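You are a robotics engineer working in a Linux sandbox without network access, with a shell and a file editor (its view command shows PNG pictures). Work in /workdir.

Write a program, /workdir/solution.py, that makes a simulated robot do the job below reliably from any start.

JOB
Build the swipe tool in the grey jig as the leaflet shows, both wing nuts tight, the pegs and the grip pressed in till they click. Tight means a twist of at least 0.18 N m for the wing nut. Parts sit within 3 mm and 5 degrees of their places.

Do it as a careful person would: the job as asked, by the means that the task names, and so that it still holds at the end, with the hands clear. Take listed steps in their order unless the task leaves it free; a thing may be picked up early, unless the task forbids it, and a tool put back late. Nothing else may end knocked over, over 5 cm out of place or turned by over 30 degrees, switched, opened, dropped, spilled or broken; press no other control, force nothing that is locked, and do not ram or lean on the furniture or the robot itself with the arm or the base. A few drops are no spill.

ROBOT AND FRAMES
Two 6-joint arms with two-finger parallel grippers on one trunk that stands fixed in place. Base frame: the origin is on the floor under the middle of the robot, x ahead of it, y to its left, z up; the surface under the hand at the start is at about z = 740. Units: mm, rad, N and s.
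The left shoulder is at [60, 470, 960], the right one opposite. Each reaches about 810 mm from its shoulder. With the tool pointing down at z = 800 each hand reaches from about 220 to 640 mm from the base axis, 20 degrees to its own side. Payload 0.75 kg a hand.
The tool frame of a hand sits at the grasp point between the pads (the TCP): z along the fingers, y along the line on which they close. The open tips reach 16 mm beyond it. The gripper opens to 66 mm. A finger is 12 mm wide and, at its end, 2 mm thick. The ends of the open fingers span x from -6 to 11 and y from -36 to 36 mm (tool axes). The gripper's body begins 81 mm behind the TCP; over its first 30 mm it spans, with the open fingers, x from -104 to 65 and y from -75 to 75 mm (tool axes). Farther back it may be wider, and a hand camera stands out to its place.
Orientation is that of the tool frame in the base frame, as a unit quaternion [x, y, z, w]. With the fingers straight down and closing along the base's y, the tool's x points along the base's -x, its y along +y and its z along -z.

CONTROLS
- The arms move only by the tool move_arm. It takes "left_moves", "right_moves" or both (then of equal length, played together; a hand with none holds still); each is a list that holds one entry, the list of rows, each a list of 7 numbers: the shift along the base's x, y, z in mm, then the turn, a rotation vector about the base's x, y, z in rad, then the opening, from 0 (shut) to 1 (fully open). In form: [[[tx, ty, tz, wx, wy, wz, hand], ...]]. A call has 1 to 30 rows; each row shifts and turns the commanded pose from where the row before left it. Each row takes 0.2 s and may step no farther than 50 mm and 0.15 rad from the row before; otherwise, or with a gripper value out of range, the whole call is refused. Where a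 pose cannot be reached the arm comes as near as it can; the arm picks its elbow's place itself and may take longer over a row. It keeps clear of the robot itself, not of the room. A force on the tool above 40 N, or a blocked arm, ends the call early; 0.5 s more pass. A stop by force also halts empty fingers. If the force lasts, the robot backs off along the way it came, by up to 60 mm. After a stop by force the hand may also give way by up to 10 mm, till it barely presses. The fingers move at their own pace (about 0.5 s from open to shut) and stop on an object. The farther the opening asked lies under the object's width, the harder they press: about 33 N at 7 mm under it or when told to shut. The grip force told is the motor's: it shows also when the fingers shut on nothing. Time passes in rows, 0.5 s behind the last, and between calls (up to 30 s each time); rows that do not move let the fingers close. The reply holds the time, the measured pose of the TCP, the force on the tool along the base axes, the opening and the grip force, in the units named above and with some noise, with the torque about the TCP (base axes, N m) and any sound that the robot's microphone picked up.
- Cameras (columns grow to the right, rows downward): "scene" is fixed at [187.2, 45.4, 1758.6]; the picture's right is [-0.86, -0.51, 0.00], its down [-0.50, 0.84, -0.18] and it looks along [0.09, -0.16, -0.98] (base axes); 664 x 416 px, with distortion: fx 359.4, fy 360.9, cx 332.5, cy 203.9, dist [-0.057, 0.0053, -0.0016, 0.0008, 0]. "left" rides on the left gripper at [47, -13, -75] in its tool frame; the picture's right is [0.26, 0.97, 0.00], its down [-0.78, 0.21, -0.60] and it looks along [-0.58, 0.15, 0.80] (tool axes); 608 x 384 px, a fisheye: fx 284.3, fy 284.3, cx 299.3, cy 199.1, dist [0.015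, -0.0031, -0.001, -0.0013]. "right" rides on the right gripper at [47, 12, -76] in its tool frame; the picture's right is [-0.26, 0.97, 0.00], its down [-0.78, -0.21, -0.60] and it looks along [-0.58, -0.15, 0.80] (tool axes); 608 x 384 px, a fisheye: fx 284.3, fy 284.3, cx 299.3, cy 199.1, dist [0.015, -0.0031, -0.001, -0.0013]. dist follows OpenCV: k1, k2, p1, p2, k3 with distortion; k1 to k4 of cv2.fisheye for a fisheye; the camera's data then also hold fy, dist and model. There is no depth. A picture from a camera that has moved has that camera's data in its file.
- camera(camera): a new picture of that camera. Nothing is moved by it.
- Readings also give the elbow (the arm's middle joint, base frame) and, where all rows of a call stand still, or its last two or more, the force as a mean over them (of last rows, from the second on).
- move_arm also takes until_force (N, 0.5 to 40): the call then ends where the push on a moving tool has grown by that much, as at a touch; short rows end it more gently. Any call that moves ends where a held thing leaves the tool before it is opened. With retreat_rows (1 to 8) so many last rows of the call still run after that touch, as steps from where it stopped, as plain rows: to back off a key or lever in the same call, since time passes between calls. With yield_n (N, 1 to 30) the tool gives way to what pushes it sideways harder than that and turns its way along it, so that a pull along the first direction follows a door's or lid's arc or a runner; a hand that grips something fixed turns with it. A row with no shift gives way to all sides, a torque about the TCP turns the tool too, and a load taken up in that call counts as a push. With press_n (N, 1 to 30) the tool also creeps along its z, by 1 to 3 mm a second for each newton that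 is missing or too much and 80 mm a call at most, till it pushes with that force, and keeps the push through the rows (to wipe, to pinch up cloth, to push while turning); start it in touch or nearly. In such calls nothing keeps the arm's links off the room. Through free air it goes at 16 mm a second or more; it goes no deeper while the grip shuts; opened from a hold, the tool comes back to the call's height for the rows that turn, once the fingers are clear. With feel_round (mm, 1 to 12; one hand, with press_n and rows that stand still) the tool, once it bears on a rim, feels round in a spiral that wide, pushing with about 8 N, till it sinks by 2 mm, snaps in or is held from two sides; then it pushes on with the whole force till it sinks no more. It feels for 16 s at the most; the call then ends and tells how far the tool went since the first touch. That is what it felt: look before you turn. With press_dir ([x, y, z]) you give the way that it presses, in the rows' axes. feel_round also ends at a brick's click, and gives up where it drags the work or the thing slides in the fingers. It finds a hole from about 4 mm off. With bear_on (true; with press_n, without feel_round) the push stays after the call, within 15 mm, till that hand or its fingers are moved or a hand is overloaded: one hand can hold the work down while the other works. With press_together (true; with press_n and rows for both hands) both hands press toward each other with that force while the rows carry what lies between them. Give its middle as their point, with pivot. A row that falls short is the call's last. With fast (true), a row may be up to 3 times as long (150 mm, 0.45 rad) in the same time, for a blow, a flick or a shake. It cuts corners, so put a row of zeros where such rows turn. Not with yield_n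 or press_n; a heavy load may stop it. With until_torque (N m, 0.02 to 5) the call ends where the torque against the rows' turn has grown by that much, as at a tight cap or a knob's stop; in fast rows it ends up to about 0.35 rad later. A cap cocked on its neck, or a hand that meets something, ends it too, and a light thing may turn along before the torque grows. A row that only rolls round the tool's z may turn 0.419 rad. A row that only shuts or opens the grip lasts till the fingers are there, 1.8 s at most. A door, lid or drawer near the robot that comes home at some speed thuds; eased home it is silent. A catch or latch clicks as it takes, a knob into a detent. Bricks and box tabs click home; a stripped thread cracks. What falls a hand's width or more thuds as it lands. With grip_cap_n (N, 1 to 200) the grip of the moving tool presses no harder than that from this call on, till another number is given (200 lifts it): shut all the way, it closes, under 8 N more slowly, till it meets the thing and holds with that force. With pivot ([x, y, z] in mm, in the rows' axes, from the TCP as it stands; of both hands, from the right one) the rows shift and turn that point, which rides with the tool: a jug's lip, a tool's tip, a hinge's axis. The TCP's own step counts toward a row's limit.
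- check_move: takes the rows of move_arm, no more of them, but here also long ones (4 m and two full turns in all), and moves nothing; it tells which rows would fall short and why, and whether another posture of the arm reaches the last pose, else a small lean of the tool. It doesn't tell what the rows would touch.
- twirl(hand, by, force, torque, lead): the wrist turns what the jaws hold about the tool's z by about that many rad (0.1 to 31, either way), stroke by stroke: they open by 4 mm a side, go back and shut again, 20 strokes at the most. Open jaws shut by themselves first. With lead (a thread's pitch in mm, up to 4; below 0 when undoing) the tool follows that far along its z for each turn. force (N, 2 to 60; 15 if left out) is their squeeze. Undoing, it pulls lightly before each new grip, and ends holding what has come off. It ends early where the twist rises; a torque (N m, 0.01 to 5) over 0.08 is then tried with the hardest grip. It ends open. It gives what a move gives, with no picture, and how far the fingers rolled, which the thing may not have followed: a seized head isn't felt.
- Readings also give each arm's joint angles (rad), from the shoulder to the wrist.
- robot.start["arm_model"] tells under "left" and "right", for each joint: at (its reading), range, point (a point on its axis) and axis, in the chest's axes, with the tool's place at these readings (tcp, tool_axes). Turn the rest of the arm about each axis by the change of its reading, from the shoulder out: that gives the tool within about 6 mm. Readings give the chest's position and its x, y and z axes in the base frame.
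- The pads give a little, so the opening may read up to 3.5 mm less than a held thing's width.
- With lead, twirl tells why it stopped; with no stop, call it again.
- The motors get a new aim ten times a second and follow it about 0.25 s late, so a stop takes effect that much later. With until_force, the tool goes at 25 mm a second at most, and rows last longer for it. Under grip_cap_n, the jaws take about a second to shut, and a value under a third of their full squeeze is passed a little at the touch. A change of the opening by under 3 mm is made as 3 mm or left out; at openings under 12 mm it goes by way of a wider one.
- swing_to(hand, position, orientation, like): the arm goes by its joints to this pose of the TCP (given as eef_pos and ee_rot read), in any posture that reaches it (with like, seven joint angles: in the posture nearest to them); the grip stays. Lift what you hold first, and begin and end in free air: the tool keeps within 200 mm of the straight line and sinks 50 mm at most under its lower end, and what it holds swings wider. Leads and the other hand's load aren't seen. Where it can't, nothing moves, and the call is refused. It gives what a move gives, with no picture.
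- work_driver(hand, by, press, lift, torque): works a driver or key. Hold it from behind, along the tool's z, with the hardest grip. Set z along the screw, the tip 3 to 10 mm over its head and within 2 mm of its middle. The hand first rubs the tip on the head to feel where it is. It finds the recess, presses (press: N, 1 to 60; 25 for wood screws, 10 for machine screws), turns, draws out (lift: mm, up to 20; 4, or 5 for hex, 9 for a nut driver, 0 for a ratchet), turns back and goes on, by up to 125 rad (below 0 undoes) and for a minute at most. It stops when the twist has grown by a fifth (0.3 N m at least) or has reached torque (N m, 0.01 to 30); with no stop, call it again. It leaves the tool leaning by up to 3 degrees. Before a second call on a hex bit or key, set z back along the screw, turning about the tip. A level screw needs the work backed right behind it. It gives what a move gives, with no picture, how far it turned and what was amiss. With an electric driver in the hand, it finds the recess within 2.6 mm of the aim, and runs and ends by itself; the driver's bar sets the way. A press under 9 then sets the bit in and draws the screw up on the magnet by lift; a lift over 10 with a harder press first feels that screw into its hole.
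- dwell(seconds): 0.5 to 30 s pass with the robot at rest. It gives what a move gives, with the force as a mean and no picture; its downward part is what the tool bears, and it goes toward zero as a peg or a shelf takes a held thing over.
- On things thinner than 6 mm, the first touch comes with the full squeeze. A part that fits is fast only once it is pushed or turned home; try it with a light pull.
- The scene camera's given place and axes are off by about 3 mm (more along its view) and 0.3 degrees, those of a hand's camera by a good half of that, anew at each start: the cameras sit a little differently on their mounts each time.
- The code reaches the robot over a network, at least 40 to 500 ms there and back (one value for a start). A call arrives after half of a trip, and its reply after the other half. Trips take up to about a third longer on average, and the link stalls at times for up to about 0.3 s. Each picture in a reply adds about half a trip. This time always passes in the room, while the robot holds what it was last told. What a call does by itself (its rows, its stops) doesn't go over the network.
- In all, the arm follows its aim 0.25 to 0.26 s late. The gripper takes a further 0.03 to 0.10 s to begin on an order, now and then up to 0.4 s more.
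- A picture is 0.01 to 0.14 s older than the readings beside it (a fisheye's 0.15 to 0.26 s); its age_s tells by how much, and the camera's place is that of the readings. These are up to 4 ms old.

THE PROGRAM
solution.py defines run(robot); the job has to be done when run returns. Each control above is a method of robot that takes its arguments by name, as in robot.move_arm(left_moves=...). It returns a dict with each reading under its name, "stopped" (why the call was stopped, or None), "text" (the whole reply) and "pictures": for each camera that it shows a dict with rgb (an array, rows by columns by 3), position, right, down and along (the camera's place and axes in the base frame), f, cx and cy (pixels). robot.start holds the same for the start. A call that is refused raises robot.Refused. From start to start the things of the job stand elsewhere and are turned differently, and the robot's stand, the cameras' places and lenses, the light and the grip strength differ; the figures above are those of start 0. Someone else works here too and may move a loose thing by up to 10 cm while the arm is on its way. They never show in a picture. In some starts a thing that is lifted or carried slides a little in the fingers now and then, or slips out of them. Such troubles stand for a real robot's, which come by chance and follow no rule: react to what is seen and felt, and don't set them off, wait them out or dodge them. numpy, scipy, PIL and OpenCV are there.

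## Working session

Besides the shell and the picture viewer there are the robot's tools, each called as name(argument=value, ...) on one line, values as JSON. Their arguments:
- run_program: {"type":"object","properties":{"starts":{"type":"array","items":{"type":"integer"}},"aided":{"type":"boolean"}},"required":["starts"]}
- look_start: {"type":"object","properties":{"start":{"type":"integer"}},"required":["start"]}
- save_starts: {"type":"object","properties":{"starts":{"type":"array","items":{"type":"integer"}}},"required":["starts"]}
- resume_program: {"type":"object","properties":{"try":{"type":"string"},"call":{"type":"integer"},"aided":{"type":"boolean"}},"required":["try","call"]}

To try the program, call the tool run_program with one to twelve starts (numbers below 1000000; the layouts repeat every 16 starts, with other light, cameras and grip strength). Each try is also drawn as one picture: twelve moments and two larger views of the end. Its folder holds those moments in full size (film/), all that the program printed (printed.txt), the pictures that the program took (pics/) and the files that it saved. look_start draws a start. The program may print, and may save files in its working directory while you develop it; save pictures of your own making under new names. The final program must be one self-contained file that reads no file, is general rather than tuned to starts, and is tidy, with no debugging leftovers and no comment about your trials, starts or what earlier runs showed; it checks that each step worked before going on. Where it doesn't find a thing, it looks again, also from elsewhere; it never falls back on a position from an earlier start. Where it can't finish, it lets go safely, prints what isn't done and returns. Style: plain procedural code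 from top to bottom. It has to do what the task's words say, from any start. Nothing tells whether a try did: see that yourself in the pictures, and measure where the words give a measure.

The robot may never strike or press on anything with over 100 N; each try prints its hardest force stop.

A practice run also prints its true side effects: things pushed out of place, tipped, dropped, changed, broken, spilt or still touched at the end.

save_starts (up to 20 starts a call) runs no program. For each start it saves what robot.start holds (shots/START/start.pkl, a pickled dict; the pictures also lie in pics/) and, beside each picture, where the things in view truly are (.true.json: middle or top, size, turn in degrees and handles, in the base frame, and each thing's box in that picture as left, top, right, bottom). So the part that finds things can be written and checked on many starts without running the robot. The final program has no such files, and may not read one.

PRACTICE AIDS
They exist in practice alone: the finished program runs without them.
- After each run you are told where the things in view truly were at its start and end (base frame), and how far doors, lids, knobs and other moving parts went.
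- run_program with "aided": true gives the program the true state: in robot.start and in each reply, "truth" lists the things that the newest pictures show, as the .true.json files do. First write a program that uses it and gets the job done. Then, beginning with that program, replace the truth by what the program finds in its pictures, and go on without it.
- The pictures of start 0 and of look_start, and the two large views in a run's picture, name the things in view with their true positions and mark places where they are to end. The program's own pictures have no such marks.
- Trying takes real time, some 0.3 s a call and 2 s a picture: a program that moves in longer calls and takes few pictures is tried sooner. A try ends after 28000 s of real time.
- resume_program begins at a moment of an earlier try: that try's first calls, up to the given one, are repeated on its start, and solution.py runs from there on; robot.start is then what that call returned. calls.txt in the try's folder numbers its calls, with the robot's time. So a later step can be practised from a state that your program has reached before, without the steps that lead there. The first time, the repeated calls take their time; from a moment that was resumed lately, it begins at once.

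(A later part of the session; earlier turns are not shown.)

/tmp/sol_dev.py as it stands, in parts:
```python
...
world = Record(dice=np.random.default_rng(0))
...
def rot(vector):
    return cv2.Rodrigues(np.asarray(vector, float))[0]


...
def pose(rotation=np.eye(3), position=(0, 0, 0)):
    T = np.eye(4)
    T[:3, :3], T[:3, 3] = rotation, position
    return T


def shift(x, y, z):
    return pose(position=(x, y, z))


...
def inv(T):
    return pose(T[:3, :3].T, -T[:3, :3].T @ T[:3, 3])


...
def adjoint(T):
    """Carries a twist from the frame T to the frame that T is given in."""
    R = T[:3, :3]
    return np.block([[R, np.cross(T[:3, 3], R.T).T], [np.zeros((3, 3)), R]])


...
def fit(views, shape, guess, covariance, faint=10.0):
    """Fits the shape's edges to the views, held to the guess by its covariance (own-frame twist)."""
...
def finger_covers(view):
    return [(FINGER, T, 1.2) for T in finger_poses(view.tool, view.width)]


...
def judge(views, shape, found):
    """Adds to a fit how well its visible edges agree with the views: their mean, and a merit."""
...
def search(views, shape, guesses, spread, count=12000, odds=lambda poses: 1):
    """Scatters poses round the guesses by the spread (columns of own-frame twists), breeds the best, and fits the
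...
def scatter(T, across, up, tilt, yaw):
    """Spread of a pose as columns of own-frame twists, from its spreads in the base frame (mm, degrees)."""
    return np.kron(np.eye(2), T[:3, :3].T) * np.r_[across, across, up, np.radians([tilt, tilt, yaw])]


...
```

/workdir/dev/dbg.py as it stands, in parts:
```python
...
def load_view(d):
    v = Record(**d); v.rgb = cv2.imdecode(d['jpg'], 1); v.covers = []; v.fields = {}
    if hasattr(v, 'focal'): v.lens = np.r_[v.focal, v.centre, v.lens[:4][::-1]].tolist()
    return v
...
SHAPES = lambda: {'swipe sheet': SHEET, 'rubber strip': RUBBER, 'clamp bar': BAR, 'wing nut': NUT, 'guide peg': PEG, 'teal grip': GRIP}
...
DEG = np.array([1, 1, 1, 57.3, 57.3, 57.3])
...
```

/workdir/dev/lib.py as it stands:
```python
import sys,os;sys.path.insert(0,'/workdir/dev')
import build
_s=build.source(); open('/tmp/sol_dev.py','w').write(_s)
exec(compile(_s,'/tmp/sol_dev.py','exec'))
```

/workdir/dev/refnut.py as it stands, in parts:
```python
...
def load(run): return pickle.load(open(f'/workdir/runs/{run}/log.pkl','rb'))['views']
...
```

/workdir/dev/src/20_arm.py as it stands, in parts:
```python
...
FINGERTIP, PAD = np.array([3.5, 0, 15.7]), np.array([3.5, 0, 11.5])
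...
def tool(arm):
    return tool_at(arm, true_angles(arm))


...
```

```bash
cd /workdir && awk '/#454 v138 ==/,/#685 /' runs/048_start130/debug.txt | grep -v 'checkpoint\|felt' | cut -c1-150; python3 - <<'EOF'
import pickle,glob,re,collections
for f in sorted(glob.glob('/workdir/runs/048*/log.pkl')):
    L=pickle.load(open(f,'rb'))
    out=[]
    for i,t in enumerate(L['trace']):
        for m in re.findall(r'heard: ([^\n]*)',t['reply']['text']): out.append(f'{i}:{m[:30]}')
        if t['reply']['stopped']: out.append(f'{i}:STOP')
    print(f[14:26],*out)
EOF
```

```text
#454 v138 == second peg [-202 -334 -14] loose  
#454 v138 plan r cost 3.1  lean 34>55 at [0 0 14] final
#460 v139   hover share 0.83 match 0.22  [-0.3 -0.1 -0.0 -0.0 0.1 -0.2] true[-1 0 0] tilt 90
   at grasp [ 1.13 -1.26  0.1  -0.21 -0.46 -0.08]
   width 12.7 of 14
#466 v140   hand 0.83 0.29 2.1  [0.0 -0.0 0.4 0.1 0.2 -0.2]  true[-1 1 -0] tilt 91
#469 v141   hand 0.91 0.37 2.8 SLID [2.6 -0.1 4.0 -1.5 2.7 -0.8] cal true[-2 -0 1] tilt 1
#471 v142   hand 0.88 0.33 2.5  [-0.0 -0.1 0.3 0.0 -0.8 -0.0] cal true[-2 -0 0] tilt 1
Trying again: the peg has slid in the fingers.
   put [-0.22  1.26 -1.2  -0.29  0.16  0.38]
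#494 v145 locate peg r [-101 -61 8] n 3 belief 2.53 (0.38 4.8 0.98) moved [-1 0 1] tilt 0 true[0 1 1] tilt 0
#494 v145 == second peg [-102 -61 9] loose  
#494 v145 plan r cost 1.1  lean 40>40 at [0 0 14] final
#499 v146   hover share 0.75 match 0.21  [-0.1 -0.0 -0.0 -0.1 -0.3 0.0] true[0 1 1] tilt 0
   at grasp [ 0.17  0.14 -1.61  0.14 -0.2   0.13]
   width 12.4 of 14
#504 v147   hand 0.55 0.26 1.7 SLID [5.4 -0.2 4.2 -1.2 16.5 -0.5] cal true[-5 1 1] tilt 1
Trying again: the peg sits badly in the fingers.
   put [ 0.8   0.51 -1.11 -0.24  0.03  0.32]
#528 v150 locate peg r [-120 -170 -4] n 3 belief 1.81 (0.27 3.4 0.91) moved [-2 2 1] tilt 1 true[-1 -0 1] tilt 0
#528 v150 == second peg [-122 -168 -3] loose  
#528 v150 plan r cost 1.1  lean 41>40 at [0 0 14] final
#532 v151   hover share 0.65 match 0.12 MOVED [5.0 0.4 0.0 1.0 -0.9 5.2] true[-6 -0 1] tilt 0
Trying again: the peg is not where it was.
#543 v154 locate peg r [-122 -168 -3] n 3 belief 1.23 (0.23 2.9 0.84) moved [-0 -0 0] tilt 1 true[-1 0 1] tilt 0
#549 v157 locate peg r [-122 -168 -3] n 6 belief 1.13 (0.21 3.8 0.82) moved [-0 -0 -0] tilt 0 true[-1 -0 1] tilt 0
#549 v157 == second peg [-122 -168 -3] loose  
#549 v157 plan r cost 1.6  lean 45>45 at [0 0 14] final
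#554 v158   hover share 0.90 match 0.23  [0.1 0.1 0.1 0.1 0.3 -0.1] true[-1 -0 1] tilt 0
   at grasp [ 1.22 -0.64 -1.1  -0.18 -0.51 -0.28]
   width 12.7 of 14
#560 v159   hand 0.88 0.19 1.1  [0.1 -0.1 0.2 0.2 0.5 0.2] cal true[-1 1 0] tilt 0
#563 v160   hand 0.88 0.19 1.1  [0.2 -0.1 0.1 0.0 0.1 0.0] cal true[-0 1 -0] tilt 1
#567 v161   hand 0.53 0.31 2.0 SLID [4.4 -1.2 9.5 1.0 21.0 0.6] cal true[-6 -4 4] tilt 1
Trying again: the peg has slid in the fingers.
   put [ 1.33 -0.63 -4.4   0.18  0.3  -0.68]
#594 v164 locate peg r [-99 -63 5] n 3 belief 2.68 (0.40 5.1 0.96) moved [1 -6 5] tilt 0 true[-1 1 1] tilt 0
#594 v164 == second peg [-98 -69 9] loose  
#594 v164 plan r cost 1.1  lean 40>40 at [0 0 14] final
#600 v165   hover share 0.56 match 0.22  [-0.2 0.1 -0.1 0.4 0.0 -0.1] true[-0 0 1] tilt 0
   at grasp [ 0.47  1.6   0.    0.29 -0.2  -0.27]
   width 12.7 of 14
#606 v166   hand 0.57 0.28 1.8 SLID [5.1 -0.9 4.7 -0.1 17.7 -0.2] cal true[-0 -4 1] tilt 0
Trying again: the peg sits badly in the fingers.
   put [ 2.46 -0.4  -1.37  0.02 -0.18 -0.38]
#629 v169 locate peg r [-98 -63 8] n 3 belief 2.58 (0.38 4.9 0.98) moved [1 -4 1] tilt 0 true[-1 0 1] tilt 0
#629 v169 == second peg [-97 -66 9] loose  
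#629 v169 plan r cost 1.1  lean 40>40 at [0 0 14] final
#634 v170   hover share 0.58 match 0.18  [0.2 0.2 -0.1 0.3 0.1 -0.1] true[-1 0 1] tilt 0
   at grasp [-0.16 -0.15 -0.56  0.45 -0.04  0.35]
   width 12.4 of 14
#639 v171   hand 0.52 0.29 1.9 SLID [3.3 -0.9 7.6 0.3 17.2 0.1] cal true[-0 -5 4] tilt 1
Trying again: the peg sits badly in the fingers.
   put [ 1.02  0.32 -4.18  0.1   0.05 -0.7 ]
#664 v174 locate peg r [-120 -170 -7] n 3 belief 1.42 (0.26 3.4 0.88) moved [-0 -4 4] tilt 0 true[-0 0 1] tilt 0
#664 v174 == second peg [-120 -174 -3] loose  
#664 v174 plan r cost 1.4  lean 45>45 at [0 0 14] final
#669 v175   hover share 0.76 match 0.21  [-0.1 0.3 -0.0 -0.1 0.1 -0.0] true[-0 -0 1] tilt 0
   at grasp [ 0.01  0.76 -1.22  0.01  0.01  0.03]
   width 12.7 of 14
#675 v176   hand 0.96 0.27 1.9  [-0.4 0.1 -0.0 -0.1 -0.5 0.1] cal true[0 -0 0] tilt 1
#677 v177   hand 0.96 0.36 2.6  [-0.3 0.0 -0.0 -0.2 -0.4 0.2] cal true[0 0 -0] tilt 1
#681 v178   hand 0.90 0.21 1.5  [0.8 -0.0 0.5 -0.0 -0.4 0.0] cal true[-0 -0 -0] tilt 1
#685 v178   over (0, 0) err 0.3 [0.5 0.2 10.0] tilt 0.0 yaw 30.1 F [4 4 3] true[-0 1 0] tilt 0
048_start130 180:snap 548:snap
048_start141 182:snap 364:snap 364:STOP
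```

```bash
cd /workdir/dev && cat show.py | head -30; python3 show.py 048_start130 "147,161,166,171,141,159" 3 210; cd ..; grep -h "hand .* SLID" runs/04[2-8]*/debug.txt | cut -c1-130
```

```text
import sys,glob
exec(open('/workdir/dev/lib.py').read())
L=pickle.load(open(sorted(glob.glob('/workdir/runs/'+sys.argv[1]+'*'),key=len)[0]+'/log.pkl','rb'))
V=L['views']
if len(sys.argv)==2:
    print(' '.join(f"{k}:{v['name'][0]}/{v['tag']}" for k,v in enumerate(V)));sys.exit()
ks=eval('np.r_['+sys.argv[2]+']'); s=float(sys.argv[3]) if len(sys.argv)>3 else 1; half=int(sys.argv[4]) if len(sys.argv)>4 else 0
world.parts=[];ims=[]
for k in ks:
    v=load_view(V[k]); v.covers=finger_covers(v); fits=V[k].get('fits',[])
    im=overlay(v,[(SHAPES()[n],T) for n,T in fits],s)
    if half:
        p=apply(v.paddle,eval(sys.argv[5])) if len(sys.argv)>5 else apply(fits[0][1],(0,0,6)) if fits else apply(v.paddle,(0,0,15))
        im=crop(im,v,p,s,half)
    cv2.putText(im,f"{k} {v.name[0]} {v.tag}",(4,16),0,.55,(0,255,255),1,cv2.LINE_AA); ims.append(im)
cv2.imwrite('/tmp/m.png',tile(ims,max(1,min(len(ims),1850//ims[0].shape[1]))))
#1345 v223   hand 0.72 0.25 2.2 SLID [5.1 0.7 -3.3 -0.3 11.6 0.7]  true[-1 1 -3] tilt 91
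#1447 v239   hand 0.52 0.19 0.9 SLID [4.4 -0.4 -2.6 -0.1 12.4 -1.6] cal true[2 -0 3] tilt 0
#197 v81   hand 0.87 0.35 3.8 SLID [0.2 0.2 3.8 1.0 0.1 0.5] cal true[0 0 -0] tilt 0
#466 v140   hand 0.75 0.22 2.3 SLID [0.5 1.7 -0.6 -7.3 -0.2 2.4] cal true[0 -0 -0] tilt 8
#1241 v205   hand 0.57 0.24 1.2 SLID [2.7 0.8 -1.1 -0.1 13.9 3.0] cal true[0 -1 2] tilt 0
#1317 v221   hand 0.57 0.14 0.7 SLID [4.0 -0.2 -3.4 0.2 12.5 0.5] cal true[0 -2 2] tilt 0
#229 v79   hand 0.90 0.36 3.2 SLID [6.7 0.7 -5.7 0.7 10.5 2.7] cal true[-1 0 -0] tilt 8
#249 v82   hand 0.98 0.36 3.3 SLID [2.1 -0.4 -4.5 1.8 4.3 0.4] cal true[-1 1 1] tilt 5
#1720 v280   hand 0.47 0.15 1.1 SLID [1.6 -1.0 4.6 0.5 -27.0 -0.3]  true[-2 -1 6] tilt 20
#2066 v397   hand 0.59 0.21 1.5 SLID [-1.2 -1.0 9.6 0.8 -21.9 -2.1]  true[-5 -1 8] tilt 3
#2157 v417   hand 0.79 0.22 1.5 SLID [-3.7 -0.0 -0.8 1.2 -13.5 1.6]  true[2 1 -1] tilt 9
#2225 v427   hand 0.33 0.11 1.0 SLID [4.3 0.3 -4.5 -0.3 30.8 2.3]  true[0 0 13] tilt 23
#2429 v485   hand 0.52 0.19 1.7 SLID [9.0 -1.1 -5.4 -1.8 31.2 -0.8] cal true[6 -1 4] tilt 0
#543 v165   hand 0.59 0.36 3.2 SLID [-1.6 -0.3 1.6 1.2 0.4 0.0] cal true[-0 0 2] tilt 1
#1552 v280   hand 0.67 0.27 2.0 SLID [1.1 -0.6 6.7 0.5 2.8 0.3] cal true[-0 -5 2] tilt 1
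#1646 v296   hand 0.80 0.26 1.9 SLID [0.8 0.3 3.5 -1.9 -0.7 -0.5] cal true[-2 2 0] tilt 1
#197 v86   hand 0.62 0.25 2.2 SLID [3.9 0.5 -1.6 -2.0 7.3 -0.2]  true[-2 1 -2] tilt 91
#448 v134   hand 0.92 0.29 3.0 SLID [-0.5 2.3 0.5 -7.9 -0.6 5.1] cal true[-0 -1 -0] tilt 9
#1255 v202   hand 0.65 0.17 1.5 SLID [3.5 0.4 -1.8 1.6 13.7 2.0]  true[0 -1 -1] tilt 90
#162 v73   hand 0.87 0.36 4.5 SLID [-1.2 -0.1 4.1 -0.6 -1.5 0.0] cal true[-1 -1 -0] tilt 2
#340 v100   hand 0.71 0.26 3.4 SLID [-0.2 0.1 3.4 0.4 -1.0 1.0] cal true[-0 1 1] tilt 1
#963 v243   hand 0.71 0.13 1.0 SLID [3.0 0.4 -2.8 -0.4 9.8 -0.7]  true[-1 1 -2] tilt 91
#492 v119   hand 0.77 0.22 1.4 SLID [4.2 1.9 6.9 -1.4 15.0 -0.5]  true[-1 4 4] tilt 1
#469 v141   hand 0.91 0.37 2.8 SLID [2.6 -0.1 4.0 -1.5 2.7 -0.8] cal true[-2 -0 1] tilt 1
#504 v147   hand 0.55 0.26 1.7 SLID [5.4 -0.2 4.2 -1.2 16.5 -0.5] cal true[-5 1 1] tilt 1
#567 v161   hand 0.53 0.31 2.0 SLID [4.4 -1.2 9.5 1.0 21.0 0.6] cal true[-6 -4 4] tilt 1
#606 v166   hand 0.57 0.28 1.8 SLID [5.1 -0.9 4.7 -0.1 17.7 -0.2] cal true[-0 -4 1] tilt 0
#639 v171   hand 0.52 0.29 1.9 SLID [3.3 -0.9 7.6 0.3 17.2 0.1] cal true[-0 -5 4] tilt 1
```

View /tmp/m.png

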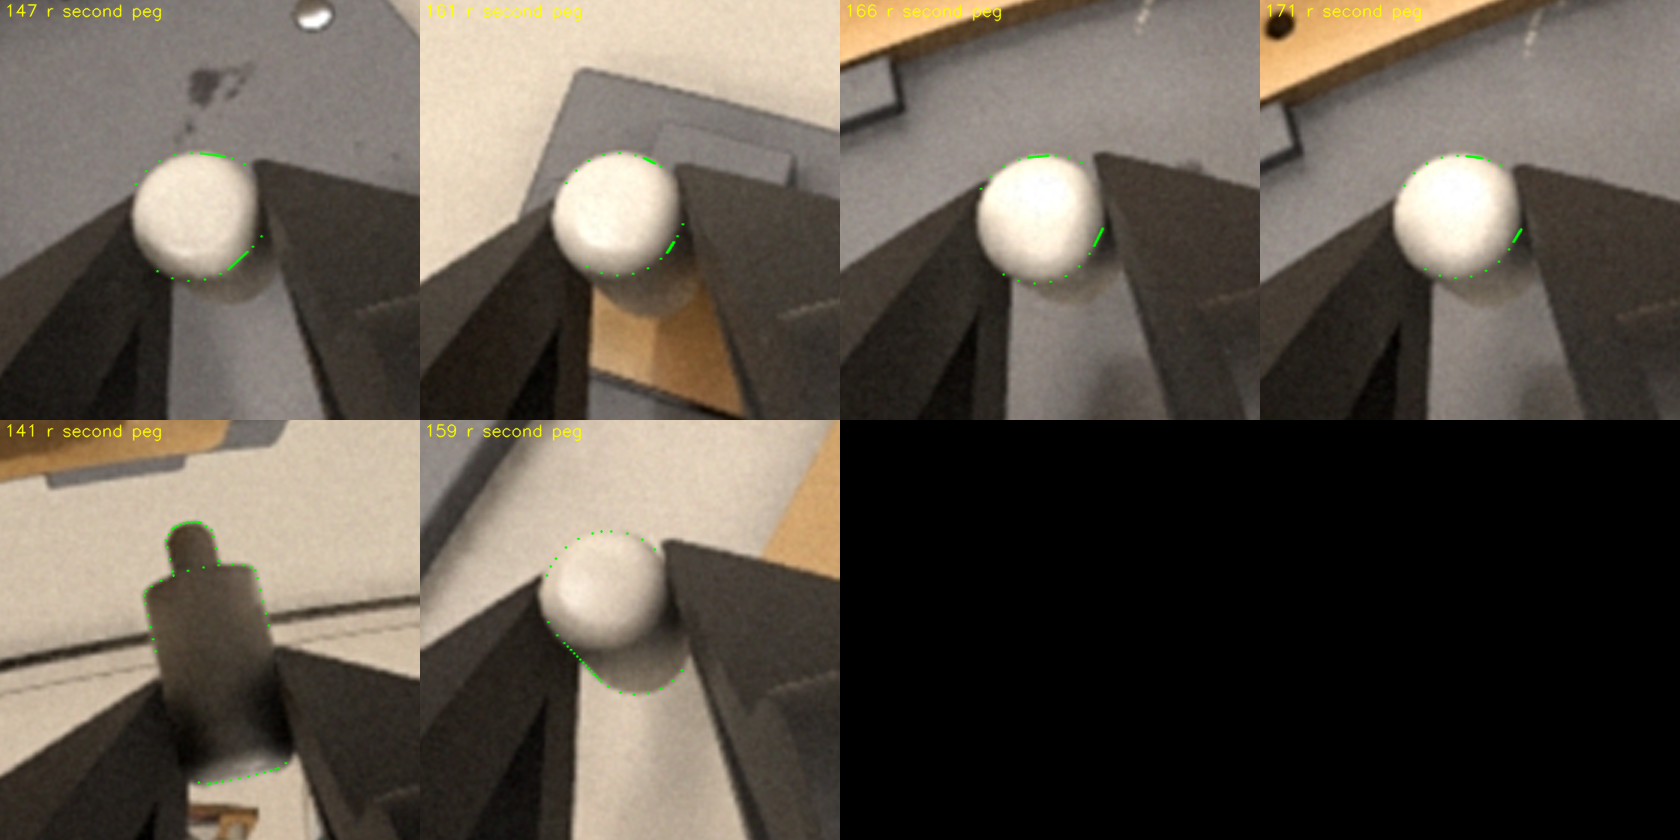

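```bash
cd /workdir/dev && cat > /tmp/t8.py <<'EOF'
import glob,re
exec(open('/workdir/dev/lib.py').read())
world.parts=[]
for f in sorted(glob.glob('/workdir/runs/04[2-8]*/debug.txt')):
    lines=[l for l in open(f) if 'SLID' in l or 'MOVED' in l]
    if not lines: continue
    V=pickle.load(open(f.replace('debug.txt','log.pkl'),'rb'))['views']
    for l in lines:
        k=int(re.search(r' v(\d+)',l)[1]); g=np.array(re.search(r'\[([^\]]*)\]',l)[1].split(),float)/DEG
        v=load_view(V[k]); v.covers=finger_covers(v); name,T=V[k]['fits'][0]; shape=SHAPES()[name]
        if 'SLID' in l:
            H=inv(v.tool)@T; G=pose(rot(-g[3:])@H[:3,:3],H[:3,3]-g[:3]); guess=v.tool@G
            narrow=adjoint(inv(G)@shift(*PAD))*(0.7,0.5,0.7,0.015,0.04,0.015)
        else:
            guess=pose(rot(-g[3:])@T[:3,:3],T[:3,3]-g[:3]); narrow=scatter(guess,0.8,0.5,1,1.5)
        near=judge([v],shape,fit([v],shape,guess,narrow@narrow.T))
        print(f[14:26],name[:9],f'near {near.share:.2f} {near.match:.2f} {near.merit:.1f} |',l.strip()[6:125])
EOF
python3 /tmp/t8.py
```

```text
042_start100 guide peg near 0.41 0.01 0.0 | v223   hand 0.72 0.25 2.2 SLID [5.1 0.7 -3.3 -0.3 11.6 0.7]  true[-1 1 -3] tilt 91
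042_start100 guide peg near 0.57 0.11 0.8 | v239   hand 0.52 0.19 0.9 SLID [4.4 -0.4 -2.6 -0.1 12.4 -1.6] cal true[2 -0 3] tilt 0
042_start97/ rubber st near 0.60 0.19 2.1 | 81   hand 0.87 0.35 3.8 SLID [0.2 0.2 3.8 1.0 0.1 0.5] cal true[0 0 -0] tilt 0
042_start97/ wing nut near 0.50 0.10 1.1 | 140   hand 0.75 0.22 2.3 SLID [0.5 1.7 -0.6 -7.3 -0.2 2.4] cal true[0 -0 -0] tilt 8
042_start97/ guide peg near 0.56 0.07 0.6 | v205   hand 0.57 0.24 1.2 SLID [2.7 0.8 -1.1 -0.1 13.9 3.0] cal true[0 -1 2] tilt 0
042_start97/ guide peg near 0.56 0.00 0.0 | v221   hand 0.57 0.14 0.7 SLID [4.0 -0.2 -3.4 0.2 12.5 0.5] cal true[0 -2 2] tilt 0
042_start98/ swipe she near 0.39 0.13 1.4 | 79   hand 0.90 0.36 3.2 SLID [6.7 0.7 -5.7 0.7 10.5 2.7] cal true[-1 0 -0] tilt 8
042_start98/ swipe she near 0.52 0.18 1.7 | 82   hand 0.98 0.36 3.3 SLID [2.1 -0.4 -4.5 1.8 4.3 0.4] cal true[-1 1 1] tilt 5
042_start98/ guide peg near 0.26 0.10 0.8 | v278   hover share 0.67 match 0.22 MOVED [-0.8 -4.0 0.0 -0.4 0.1 7.4] true[-0 2 3] tilt 8
042_start98/ guide peg near 0.33 0.08 0.6 | v280   hand 0.47 0.15 1.1 SLID [1.6 -1.0 4.6 0.5 -27.0 -0.3]  true[-2 -1 6] tilt 20
042_start98/ guide peg near 0.66 0.12 0.9 | v397   hand 0.59 0.21 1.5 SLID [-1.2 -1.0 9.6 0.8 -21.9 -2.1]  true[-5 -1 8] tilt 3
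042_start98/ guide peg near 0.34 0.09 0.6 | v417   hand 0.79 0.22 1.5 SLID [-3.7 -0.0 -0.8 1.2 -13.5 1.6]  true[2 1 -1] tilt 9
042_start98/ guide peg near 0.15 0.01 0.0 | v427   hand 0.33 0.11 1.0 SLID [4.3 0.3 -4.5 -0.3 30.8 2.3]  true[0 0 13] tilt 23
042_start98/ guide peg near 0.22 0.01 0.1 | v465   hover share 0.41 match 0.12 MOVED [-4.1 1.9 0.3 -0.3 0.2 -15.5] true[11 -14 -3] tilt 90
042_start98/ guide peg near 0.47 0.16 1.0 | v485   hand 0.52 0.19 1.7 SLID [9.0 -1.1 -5.4 -1.8 31.2 -0.8] cal true[6 -1 4] tilt 0
045_start117 rubber st near 0.83 0.26 2.4 | 165   hand 0.59 0.36 3.2 SLID [-1.6 -0.3 1.6 1.2 0.4 0.0] cal true[-0 0 2] tilt 1
045_start117 guide peg near 0.37 0.06 0.4 | v280   hand 0.67 0.27 2.0 SLID [1.1 -0.6 6.7 0.5 2.8 0.3] cal true[-0 -5 2] tilt 1
045_start117 guide peg near 0.32 0.04 0.3 | v296   hand 0.80 0.26 1.9 SLID [0.8 0.3 3.5 -1.9 -0.7 -0.5] cal true[-2 2 0] tilt 1
045_start122 guide peg near 0.38 0.03 0.2 | 86   hand 0.62 0.25 2.2 SLID [3.9 0.5 -1.6 -2.0 7.3 -0.2]  true[-2 1 -2] tilt 91
046_start134 wing nut near 0.55 0.09 1.0 | 134   hand 0.92 0.29 3.0 SLID [-0.5 2.3 0.5 -7.9 -0.6 5.1] cal true[-0 -1 -0] tilt 9
046_start135 guide peg near 0.39 -0.01 -0.1 | v202   hand 0.65 0.17 1.5 SLID [3.5 0.4 -1.8 1.6 13.7 2.0]  true[0 -1 -1] tilt 90
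046_start137 swipe she near 0.36 0.10 1.3 | 73   hand 0.87 0.36 4.5 SLID [-1.2 -0.1 4.1 -0.6 -1.5 0.0] cal true[-1 -1 -0] tilt 2
046_start137 clamp bar near 0.74 0.19 2.5 | 100   hand 0.71 0.26 3.4 SLID [-0.2 0.1 3.4 0.4 -1.0 1.0] cal true[-0 1 1] tilt 1
047_start130 guide peg near 0.30 -0.02 -0.1 | 175   hover share 0.61 match 0.15 MOVED [-4.1 1.8 0.3 0.2 0.4 -0.0] true[-287 -53 21] tilt 15
047_start130 guide peg near 0.62 0.08 0.6 | 243   hand 0.71 0.13 1.0 SLID [3.0 0.4 -2.8 -0.4 9.8 -0.7]  true[-1 1 -2] tilt 91
047_start130 guide peg near 0.39 -0.01 -0.1 | v254   hover share 0.57 match 0.18 MOVED [-0.1 5.4 0.2 -0.9 -0.9 5.7] true[-5 -5 12] tilt 11
047_start141 guide peg near 0.83 0.13 0.7 | 119   hand 0.77 0.22 1.4 SLID [4.2 1.9 6.9 -1.4 15.0 -0.5]  true[-1 4 4] tilt 1
048_start130 guide peg near 0.30 0.03 0.2 | 141   hand 0.91 0.37 2.8 SLID [2.6 -0.1 4.0 -1.5 2.7 -0.8] cal true[-2 -0 1] tilt 1
048_start130 guide peg near 0.84 0.18 1.0 | 147   hand 0.55 0.26 1.7 SLID [5.4 -0.2 4.2 -1.2 16.5 -0.5] cal true[-5 1 1] tilt 1
048_start130 guide peg near 0.69 0.07 0.5 | 151   hover share 0.65 match 0.12 MOVED [5.0 0.4 0.0 1.0 -0.9 5.2] true[-6 -0 1] tilt 0
048_start130 guide peg near 0.97 0.20 1.2 | 161   hand 0.53 0.31 2.0 SLID [4.4 -1.2 9.5 1.0 21.0 0.6] cal true[-6 -4 4] tilt 1
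048_start130 guide peg near 0.88 0.16 0.9 | 166   hand 0.57 0.28 1.8 SLID [5.1 -0.9 4.7 -0.1 17.7 -0.2] cal true[-0 -4 1] tilt 0
048_start130 guide peg near 0.84 0.19 1.1 | 171   hand 0.52 0.29 1.9 SLID [3.3 -0.9 7.6 0.3 17.2 0.1] cal true[-0 -5 4] tilt 1
```

```bash
cd /workdir/dev; wc -l src/*; cat src/75_insert.py
```

```text
   29 src/00_head.py
   79 src/10_math.py
  253 src/20_arm.py
  172 src/30_cam.py
   29 src/35_shapes.py
   58 src/36_parts.py
   29 src/37_hand.py
  114 src/40_calib.py
   83 src/42_search.py
   69 src/45_find.py
  114 src/50_move.py
   68 src/55_survey.py
  108 src/60_grasp.py
   33 src/61_seats.py
  123 src/62_stock.py
   80 src/64_locate.py
  119 src/65_plan.py
  119 src/70_carry.py
  110 src/75_insert.py
  135 src/80_nut.py
   81 src/90_main.py
 2005 total
# ---------------------------------------------------------------- getting a part into its seat

NUDGES = ((0, 0), (0, 0), (0.8, 0), (-0.8, 0), (0, 0.7), (0, -0.7), (0, 0), (1.6, 0), (-1.6, 0))


def push(arm, part, seat, drag=np.zeros(3)):
    """Presses the part down, ever harder, unless it stands on a rim; then takes most of the load off.
    Drag: how far to draw it sideways meanwhile. Tells whether the part has gone into its holes."""
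    def moved():
        return apply(tool(arm), origin) - start

    def entered():
        return level + moved()[2] < seat.entry - 1.5

    base, level, fix, world.heard = arm.command, height(part, seat), np.zeros(3), ""
    start, pads = where(part)[:3, 3], apply(tool(arm), PAD)
    origin, give = apply(inv(tool(arm)), start), jacobian(arm, pads)[2] / JOINT_STIFFNESS
    with suppress(Failed):
        for force in range(4, 41, 4):
            aside = drag * min(force / 16, 1)
            send(arm, [nominal_pose(arm, nominal_angles(arm, shift(*fix + aside) @ base) - force * give)] * 2)
            fix = np.r_[np.clip(fix - 0.4 * (moved() - aside), -2, 2)[:2], moved()[2]]
            load = np.linalg.norm(world.reply[arm.name + "_wrist_force"])
            report_push(arm, force, moved() - aside + level * Z)  # DBG
            if force >= 16 and not entered() or force >= 20 and load > 22 and "snap" in world.heard or load > 32:
                break
    inside, part.fast = entered(), np.linalg.norm((pads - start)[:2]) < 8 and level + moved()[2] < 1.5
    if inside:
        part.pose = paddle_pose() @ seat.place
        part.in_hand = inv(tool(arm)) @ part.pose
    arm.way = np.zeros(6)
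    send(arm, [nominal_pose(arm, arm.reading + trailing(arm, arm.reading) - 3 * give)] * 2)
    return inside


def poise(arm, T, point, tolerance):
    """Lands the tool just short of T, on the arc along which the shoulder will carry its point there."""
    arc = jacobian(arm, apply(tool(arm), point))[:3, 1]
    arc /= -arc[2]
    land(arm, shift(*-3.5 * arc) @ T, point, tolerance, 20, arc)


def line_up(arm, seat, nudge):
    """Brings the held part to just above its seat, on the shoulder's arc through it.
    The nudge counts along and across the camera's view."""
    def over(room):
        return paddle_pose() @ raised(goal, seat.entry + room - seat.release) @ inv(part.in_hand)

    part, goal = arm.held, inv(paddle_pose()) @ best_place(arm, paddle_pose() @ seat.goals)
    travel(arm, over(20))
    see_in_hand(arm)
    tip = apply(part.in_hand, (0, 0, -seat.entry * seat.snaps))
    land(arm, over(6), tip, 1, tries=3)
    see_in_hand(arm)
    if part.slid and not part.kind.long:
        raise Failed(f"the {part.kind.name} has slid in the fingers")
    sight = bearing((where(part) - tool(arm) @ lens_in_hand(arm))[:3, 3])
    poise(arm, shift(*turn(Z, sight) @ (*nudge, 0)) @ over(0), tip, 0.6 if seat.snaps else 0.4)
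    report_over(arm, seat, nudge, arm.error)  # DBG


def slips_on(arm, seat):
    """Lowers the held part down its studs, unless it stands on their tops."""
    part = arm.held
    if not feel_down(arm, height(part, seat) - seat.entry + 3):
        return False
    sink(arm, 2)
    see_in_hand(arm)
    report_over(arm, seat, 'down', 0)  # DBG
    if height(part, seat) > seat.entry - 3:
        return False
    sink(arm, max(height(part, seat) - seat.release, 0) + 1)
    return True


def presses_in(arm, seat):
    feel_down(arm, height(arm.held, seat) - seat.entry + 1.5)
    return height(arm.held, seat) < seat.entry + 1.2 and push(arm, arm.held, seat)


def insert(arm, seat):
    """Lowers the held part onto its studs or presses it into its holes, and lets go."""
    for nudge in NUDGES:
        line_up(arm, seat, nudge)
        if presses_in(arm, seat) if seat.snaps else slips_on(arm, seat):
            report_over(arm, seat, 'release', 0)  # DBG
            return let_go(arm)
        back_out(arm, 20)
    raise Failed(f"the {seat.name} does not go in")


def press_again(part, seat):
    """Presses a part that is in its holes home with the shut fingertips, drawing its top over its pins."""
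    corner, place = FINGERTIP + 5 * X, shift(*apply(part.pose, part.kind.points.max(0) * Z))
    ways = make_grasps((pose(facing(heading, lean)) @ shift(*-corner), 0, lean / 30)
                       for heading in range(0, 360, 10) for lean in range(10, 56, 5))
    move = cheapest(either_hand(part, place[None], ways, 30) + ways.costs, place[None], ways)
    if move.cost > 100:
        raise Failed(f"no hand reaches the {seat.name}")
    arm, T = move.arm, place @ move.grasp
    print(stamp(), 'thumb', arm.name[0], f'cost {move.cost:.1f} lean {angle(T[:3, 2], -Z):.0f} q2 {angles_for(arm, T)[2]:.2f}')  # DBG
    set_fingers(arm, 30)
    travel(arm, raised(T, 20))
    look(arm)
    set_fingers(arm, 0, rows=5)
    poise(arm, T, corner, 0.8)
    feel_down(arm, 10)
    print('   at top', vec(apply(tool(arm), corner) - place[:3, 3]))  # DBG
    push(arm, part, seat, (apply(part.pose, -4 * Z) - place[:3, 3]) * (1, 1, 0))
    back_out(arm)
```

```bash
cd /workdir/dev; cat src/70_carry.py; cat build.py; cat sub.py
```

```text
# ---------------------------------------------------------------- picking up and putting down

HOVER = 16.0


def scatter(T, across, up, tilt, yaw):
    """Spread of a pose as columns of own-frame twists, from its spreads in the base frame (mm, degrees)."""
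    return np.kron(np.eye(2), T[:3, :3].T) * np.r_[across, across, up, np.radians([tilt, tilt, yaw])]


def doubt(T, *spreads):
    return scatter(T, *spreads) @ scatter(T, *spreads).T


def back_out(arm, height=35):
    T = tool(arm)
    drive(arm, line(arm, T, shift(*way_out(T) * height) @ T, 12), learn=False)


def refit(view, shape, guess, narrow, wide):
    """Fits a shape in one view: within the narrow spread of the guess, unless it has clearly shifted farther."""
    near = judge([view], shape, fit([view], shape, guess, narrow @ narrow.T))
    far = search([view], shape, guess[None], wide, 6000)
    near.shifted, far.shifted = False, True
    apart = np.subtract(*[pixels(view, apply(found.pose, shape.edges[:, :3])) for found in (near, far)])
    return far if far.merit > 1.2 * near.merit + 0.25 and np.linalg.norm(apart, axis=1).mean() > 3.5 else near


def see_in_hand(arm):
    """Finds how the held part sits in the fingers, from the hand's own picture."""
    part, view = arm.held, look(arm)
    about_pads = adjoint(inv(part.grasped) @ shift(*PAD))
    wobble, swing = 0.15 if part.kind is NUT_KIND else 0.015, 0.1 if part.kind.long else 0.2
    found = refit(view, part.shape, view.tool @ part.grasped, about_pads * (0.7, 0.5, 0.7, 0.015, 0.04, 0.015),
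                  about_pads * (2.5, 0.4, 2.5, wobble, swing, wobble))
    report_hand(part, view, found)  # DBG
    part.in_hand = inv(view.tool) @ found.pose
    if found.shifted:
        part.grasped, part.slid = part.in_hand, True


def grasp(part, move):
    """Closes the fingers on the part, after a last look at it from just above."""
    arm, up = move.arm, way_out(part.pose @ move.grasp)
    world.misses.append(part.pose @ move.grasp)
    set_fingers(arm, move.width + (7 if move.loose else 11))
    travel(arm, shift(*up * (HOVER + 14)) @ part.pose @ move.grasp)
    land(arm, shift(*up * HOVER) @ part.pose @ move.grasp, tolerance=2, tries=2)
    view = look(arm)
    found = refit(view, part.shape, part.pose, scatter(part.pose, 0.8, 0.5, 1, 1.5), scatter(part.pose, 3, 0.3, 0.5, 4))
    report_hover(part, view, found)  # DBG
    if found.match < (0.18 if found.shifted else 0.06):
        world.blanks.append(middle(part))
        raise Failed(f"the {part.kind.name} is not where it was")
    part.pose = found.pose
    T = part.pose @ move.grasp
    land(arm, shift(*up * HOVER) @ T, tolerance=0.8, tries=4)
    afloat = np.clip(distance(apply(part.pose, part.kind.points), obstacles(part)).min(), 0, 2)
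    sink(arm, (tool(arm) - T)[:3, 3] @ up + 1.5 + afloat * (not part.kind.long), 8, up)
    print('   at grasp', gap(tool(arm), T) * [1, 1, 1, 57, 57, 57])  # DBG
    width = set_fingers(arm, 0, part.kind.force, rows=7)
    print('   width', width, 'of', round(move.width, 1))  # DBG
    if width < 1:
        world.blanks.append(middle(part))
    if width < (1 if part.kind is NUT_KIND else 10) or not move.loose and not -4.5 < width - move.width < 2:
        raise Failed(f"the fingers have not got the {part.kind.name} properly")
    world.misses.pop()
    part.grasped, part.holder, arm.held = inv(tool(arm)) @ part.pose, arm, part
    part.grasped[1, 3] = inv(move.grasp)[1, 3]
    part.in_hand, part.slid = part.grasped, False
    part.dangle = move.loose * np.linalg.norm(apply(part.in_hand, part.kind.points) - PAD, axis=1).max() * part.kind.long


def take(part, goals):
    """Picks the part up for its next move towards the goals."""
    move = plan(part, goals)
    if move.arm is not part.seen_by and locate(part, move.arm):
        move = plan(part, goals)
    report_plan(part, move)  # DBG
    grasp(part, move)
    back_out(move.arm, 35 + part.dangle)
    if not move.loose:
        see_in_hand(move.arm)
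    return move


def let_go(arm):
    part = arm.held
    if part:
        part.pose, part.holder, arm.held = plain(part.kind, where(part) if arm.width > 1 else part.pose), None, None
    set_fingers(arm, arm.width + 11)
    back_out(arm)


def put_down(arm, place):
    part = arm.held
    T = place @ inv(part.in_hand)
    travel(arm, raised(T, 30 + part.dangle))
    land(arm, raised(T, 10), tolerance=1.5, tries=3)
    sink(arm, (where(part) - place)[2, 3] - 1)
    feel_down(arm, 12)
    sink(arm, -2)
    print('   put', gap(where(part), place) * [1, 1, 1, 57, 57, 57])  # DBG
    let_go(arm)


def recover():
    """After a mishap: lays down what is still held, and gets the hands open and up."""
    for arm in world.arms:
        part = arm.held
        send(arm, [arm.command] * 4)
        if part and arm.width > 1 and not any(seat.kind is part.kind and engaged(part, seat) for seat in SEATS):
            try:
                back_out(arm)
                put_down(arm, best_place(arm, staging_places(part, where(part))))
            except Failed:
                let_go(arm)
        elif not arm.parked:
            let_go(arm)
import sys,glob,os,re
def resume():
    if len(sys.argv)<4: return 'RESUME = None'
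    import zlib,base64
    if sys.argv[2].endswith('.pkl'): return 'RESUME = %r, %s'%(base64.b64encode(zlib.compress(open(sys.argv[2],'rb').read())).decode(),sys.argv[3])
    folder=sorted(glob.glob('/workdir/runs/'+sys.argv[2]+'*'),key=len)[0]
    call=int(re.findall(r'== checkpoint %s call (\d+)'%sys.argv[3],open(folder+'/debug.txt').read())[-1])
    print('resume',os.path.basename(folder),'call',call)
    return 'RESUME = %r, %d'%(base64.b64encode(zlib.compress(open(folder+'/cp_%s.pkl'%sys.argv[3],'rb').read())).decode(),call)
def source(exp=None,final=False,upto='99'):
    d=os.path.dirname(os.path.abspath(__file__))
    parts=[open(f).read().strip('\n') for f in sorted(glob.glob(d+'/src/*.py')) if os.path.basename(f)[:2]<=upto]
    if not final: parts.insert(2,open(d+'/dbg.py').read())
    if exp: parts.append(resume());parts.append(open(d+'/exp/common.py').read());parts.append(open(d+'/exp/'+exp+'.py').read())
    s='\n\n\n'.join(parts)+'\n'
    if final: s=''.join(l for l in s.splitlines(True) if '# DBG' not in l)
    return s
if __name__=='__main__':
    a=sys.argv[1] if len(sys.argv)>1 else None
    s=source(None,True) if a=='final' else source(a)
    compile(s,'solution.py','exec');open('/workdir/solution.py','w').write(s);print(len(s.splitlines()),'lines')
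def sub(f,*pairs):
    f=f if f.startswith('/') else '/workdir/dev/'+f
    s=open(f).read()
    for a,b in pairs:
        assert a in s,(f,a)
        s=s.replace(a,b)
    open(f,'w').write(s)
```

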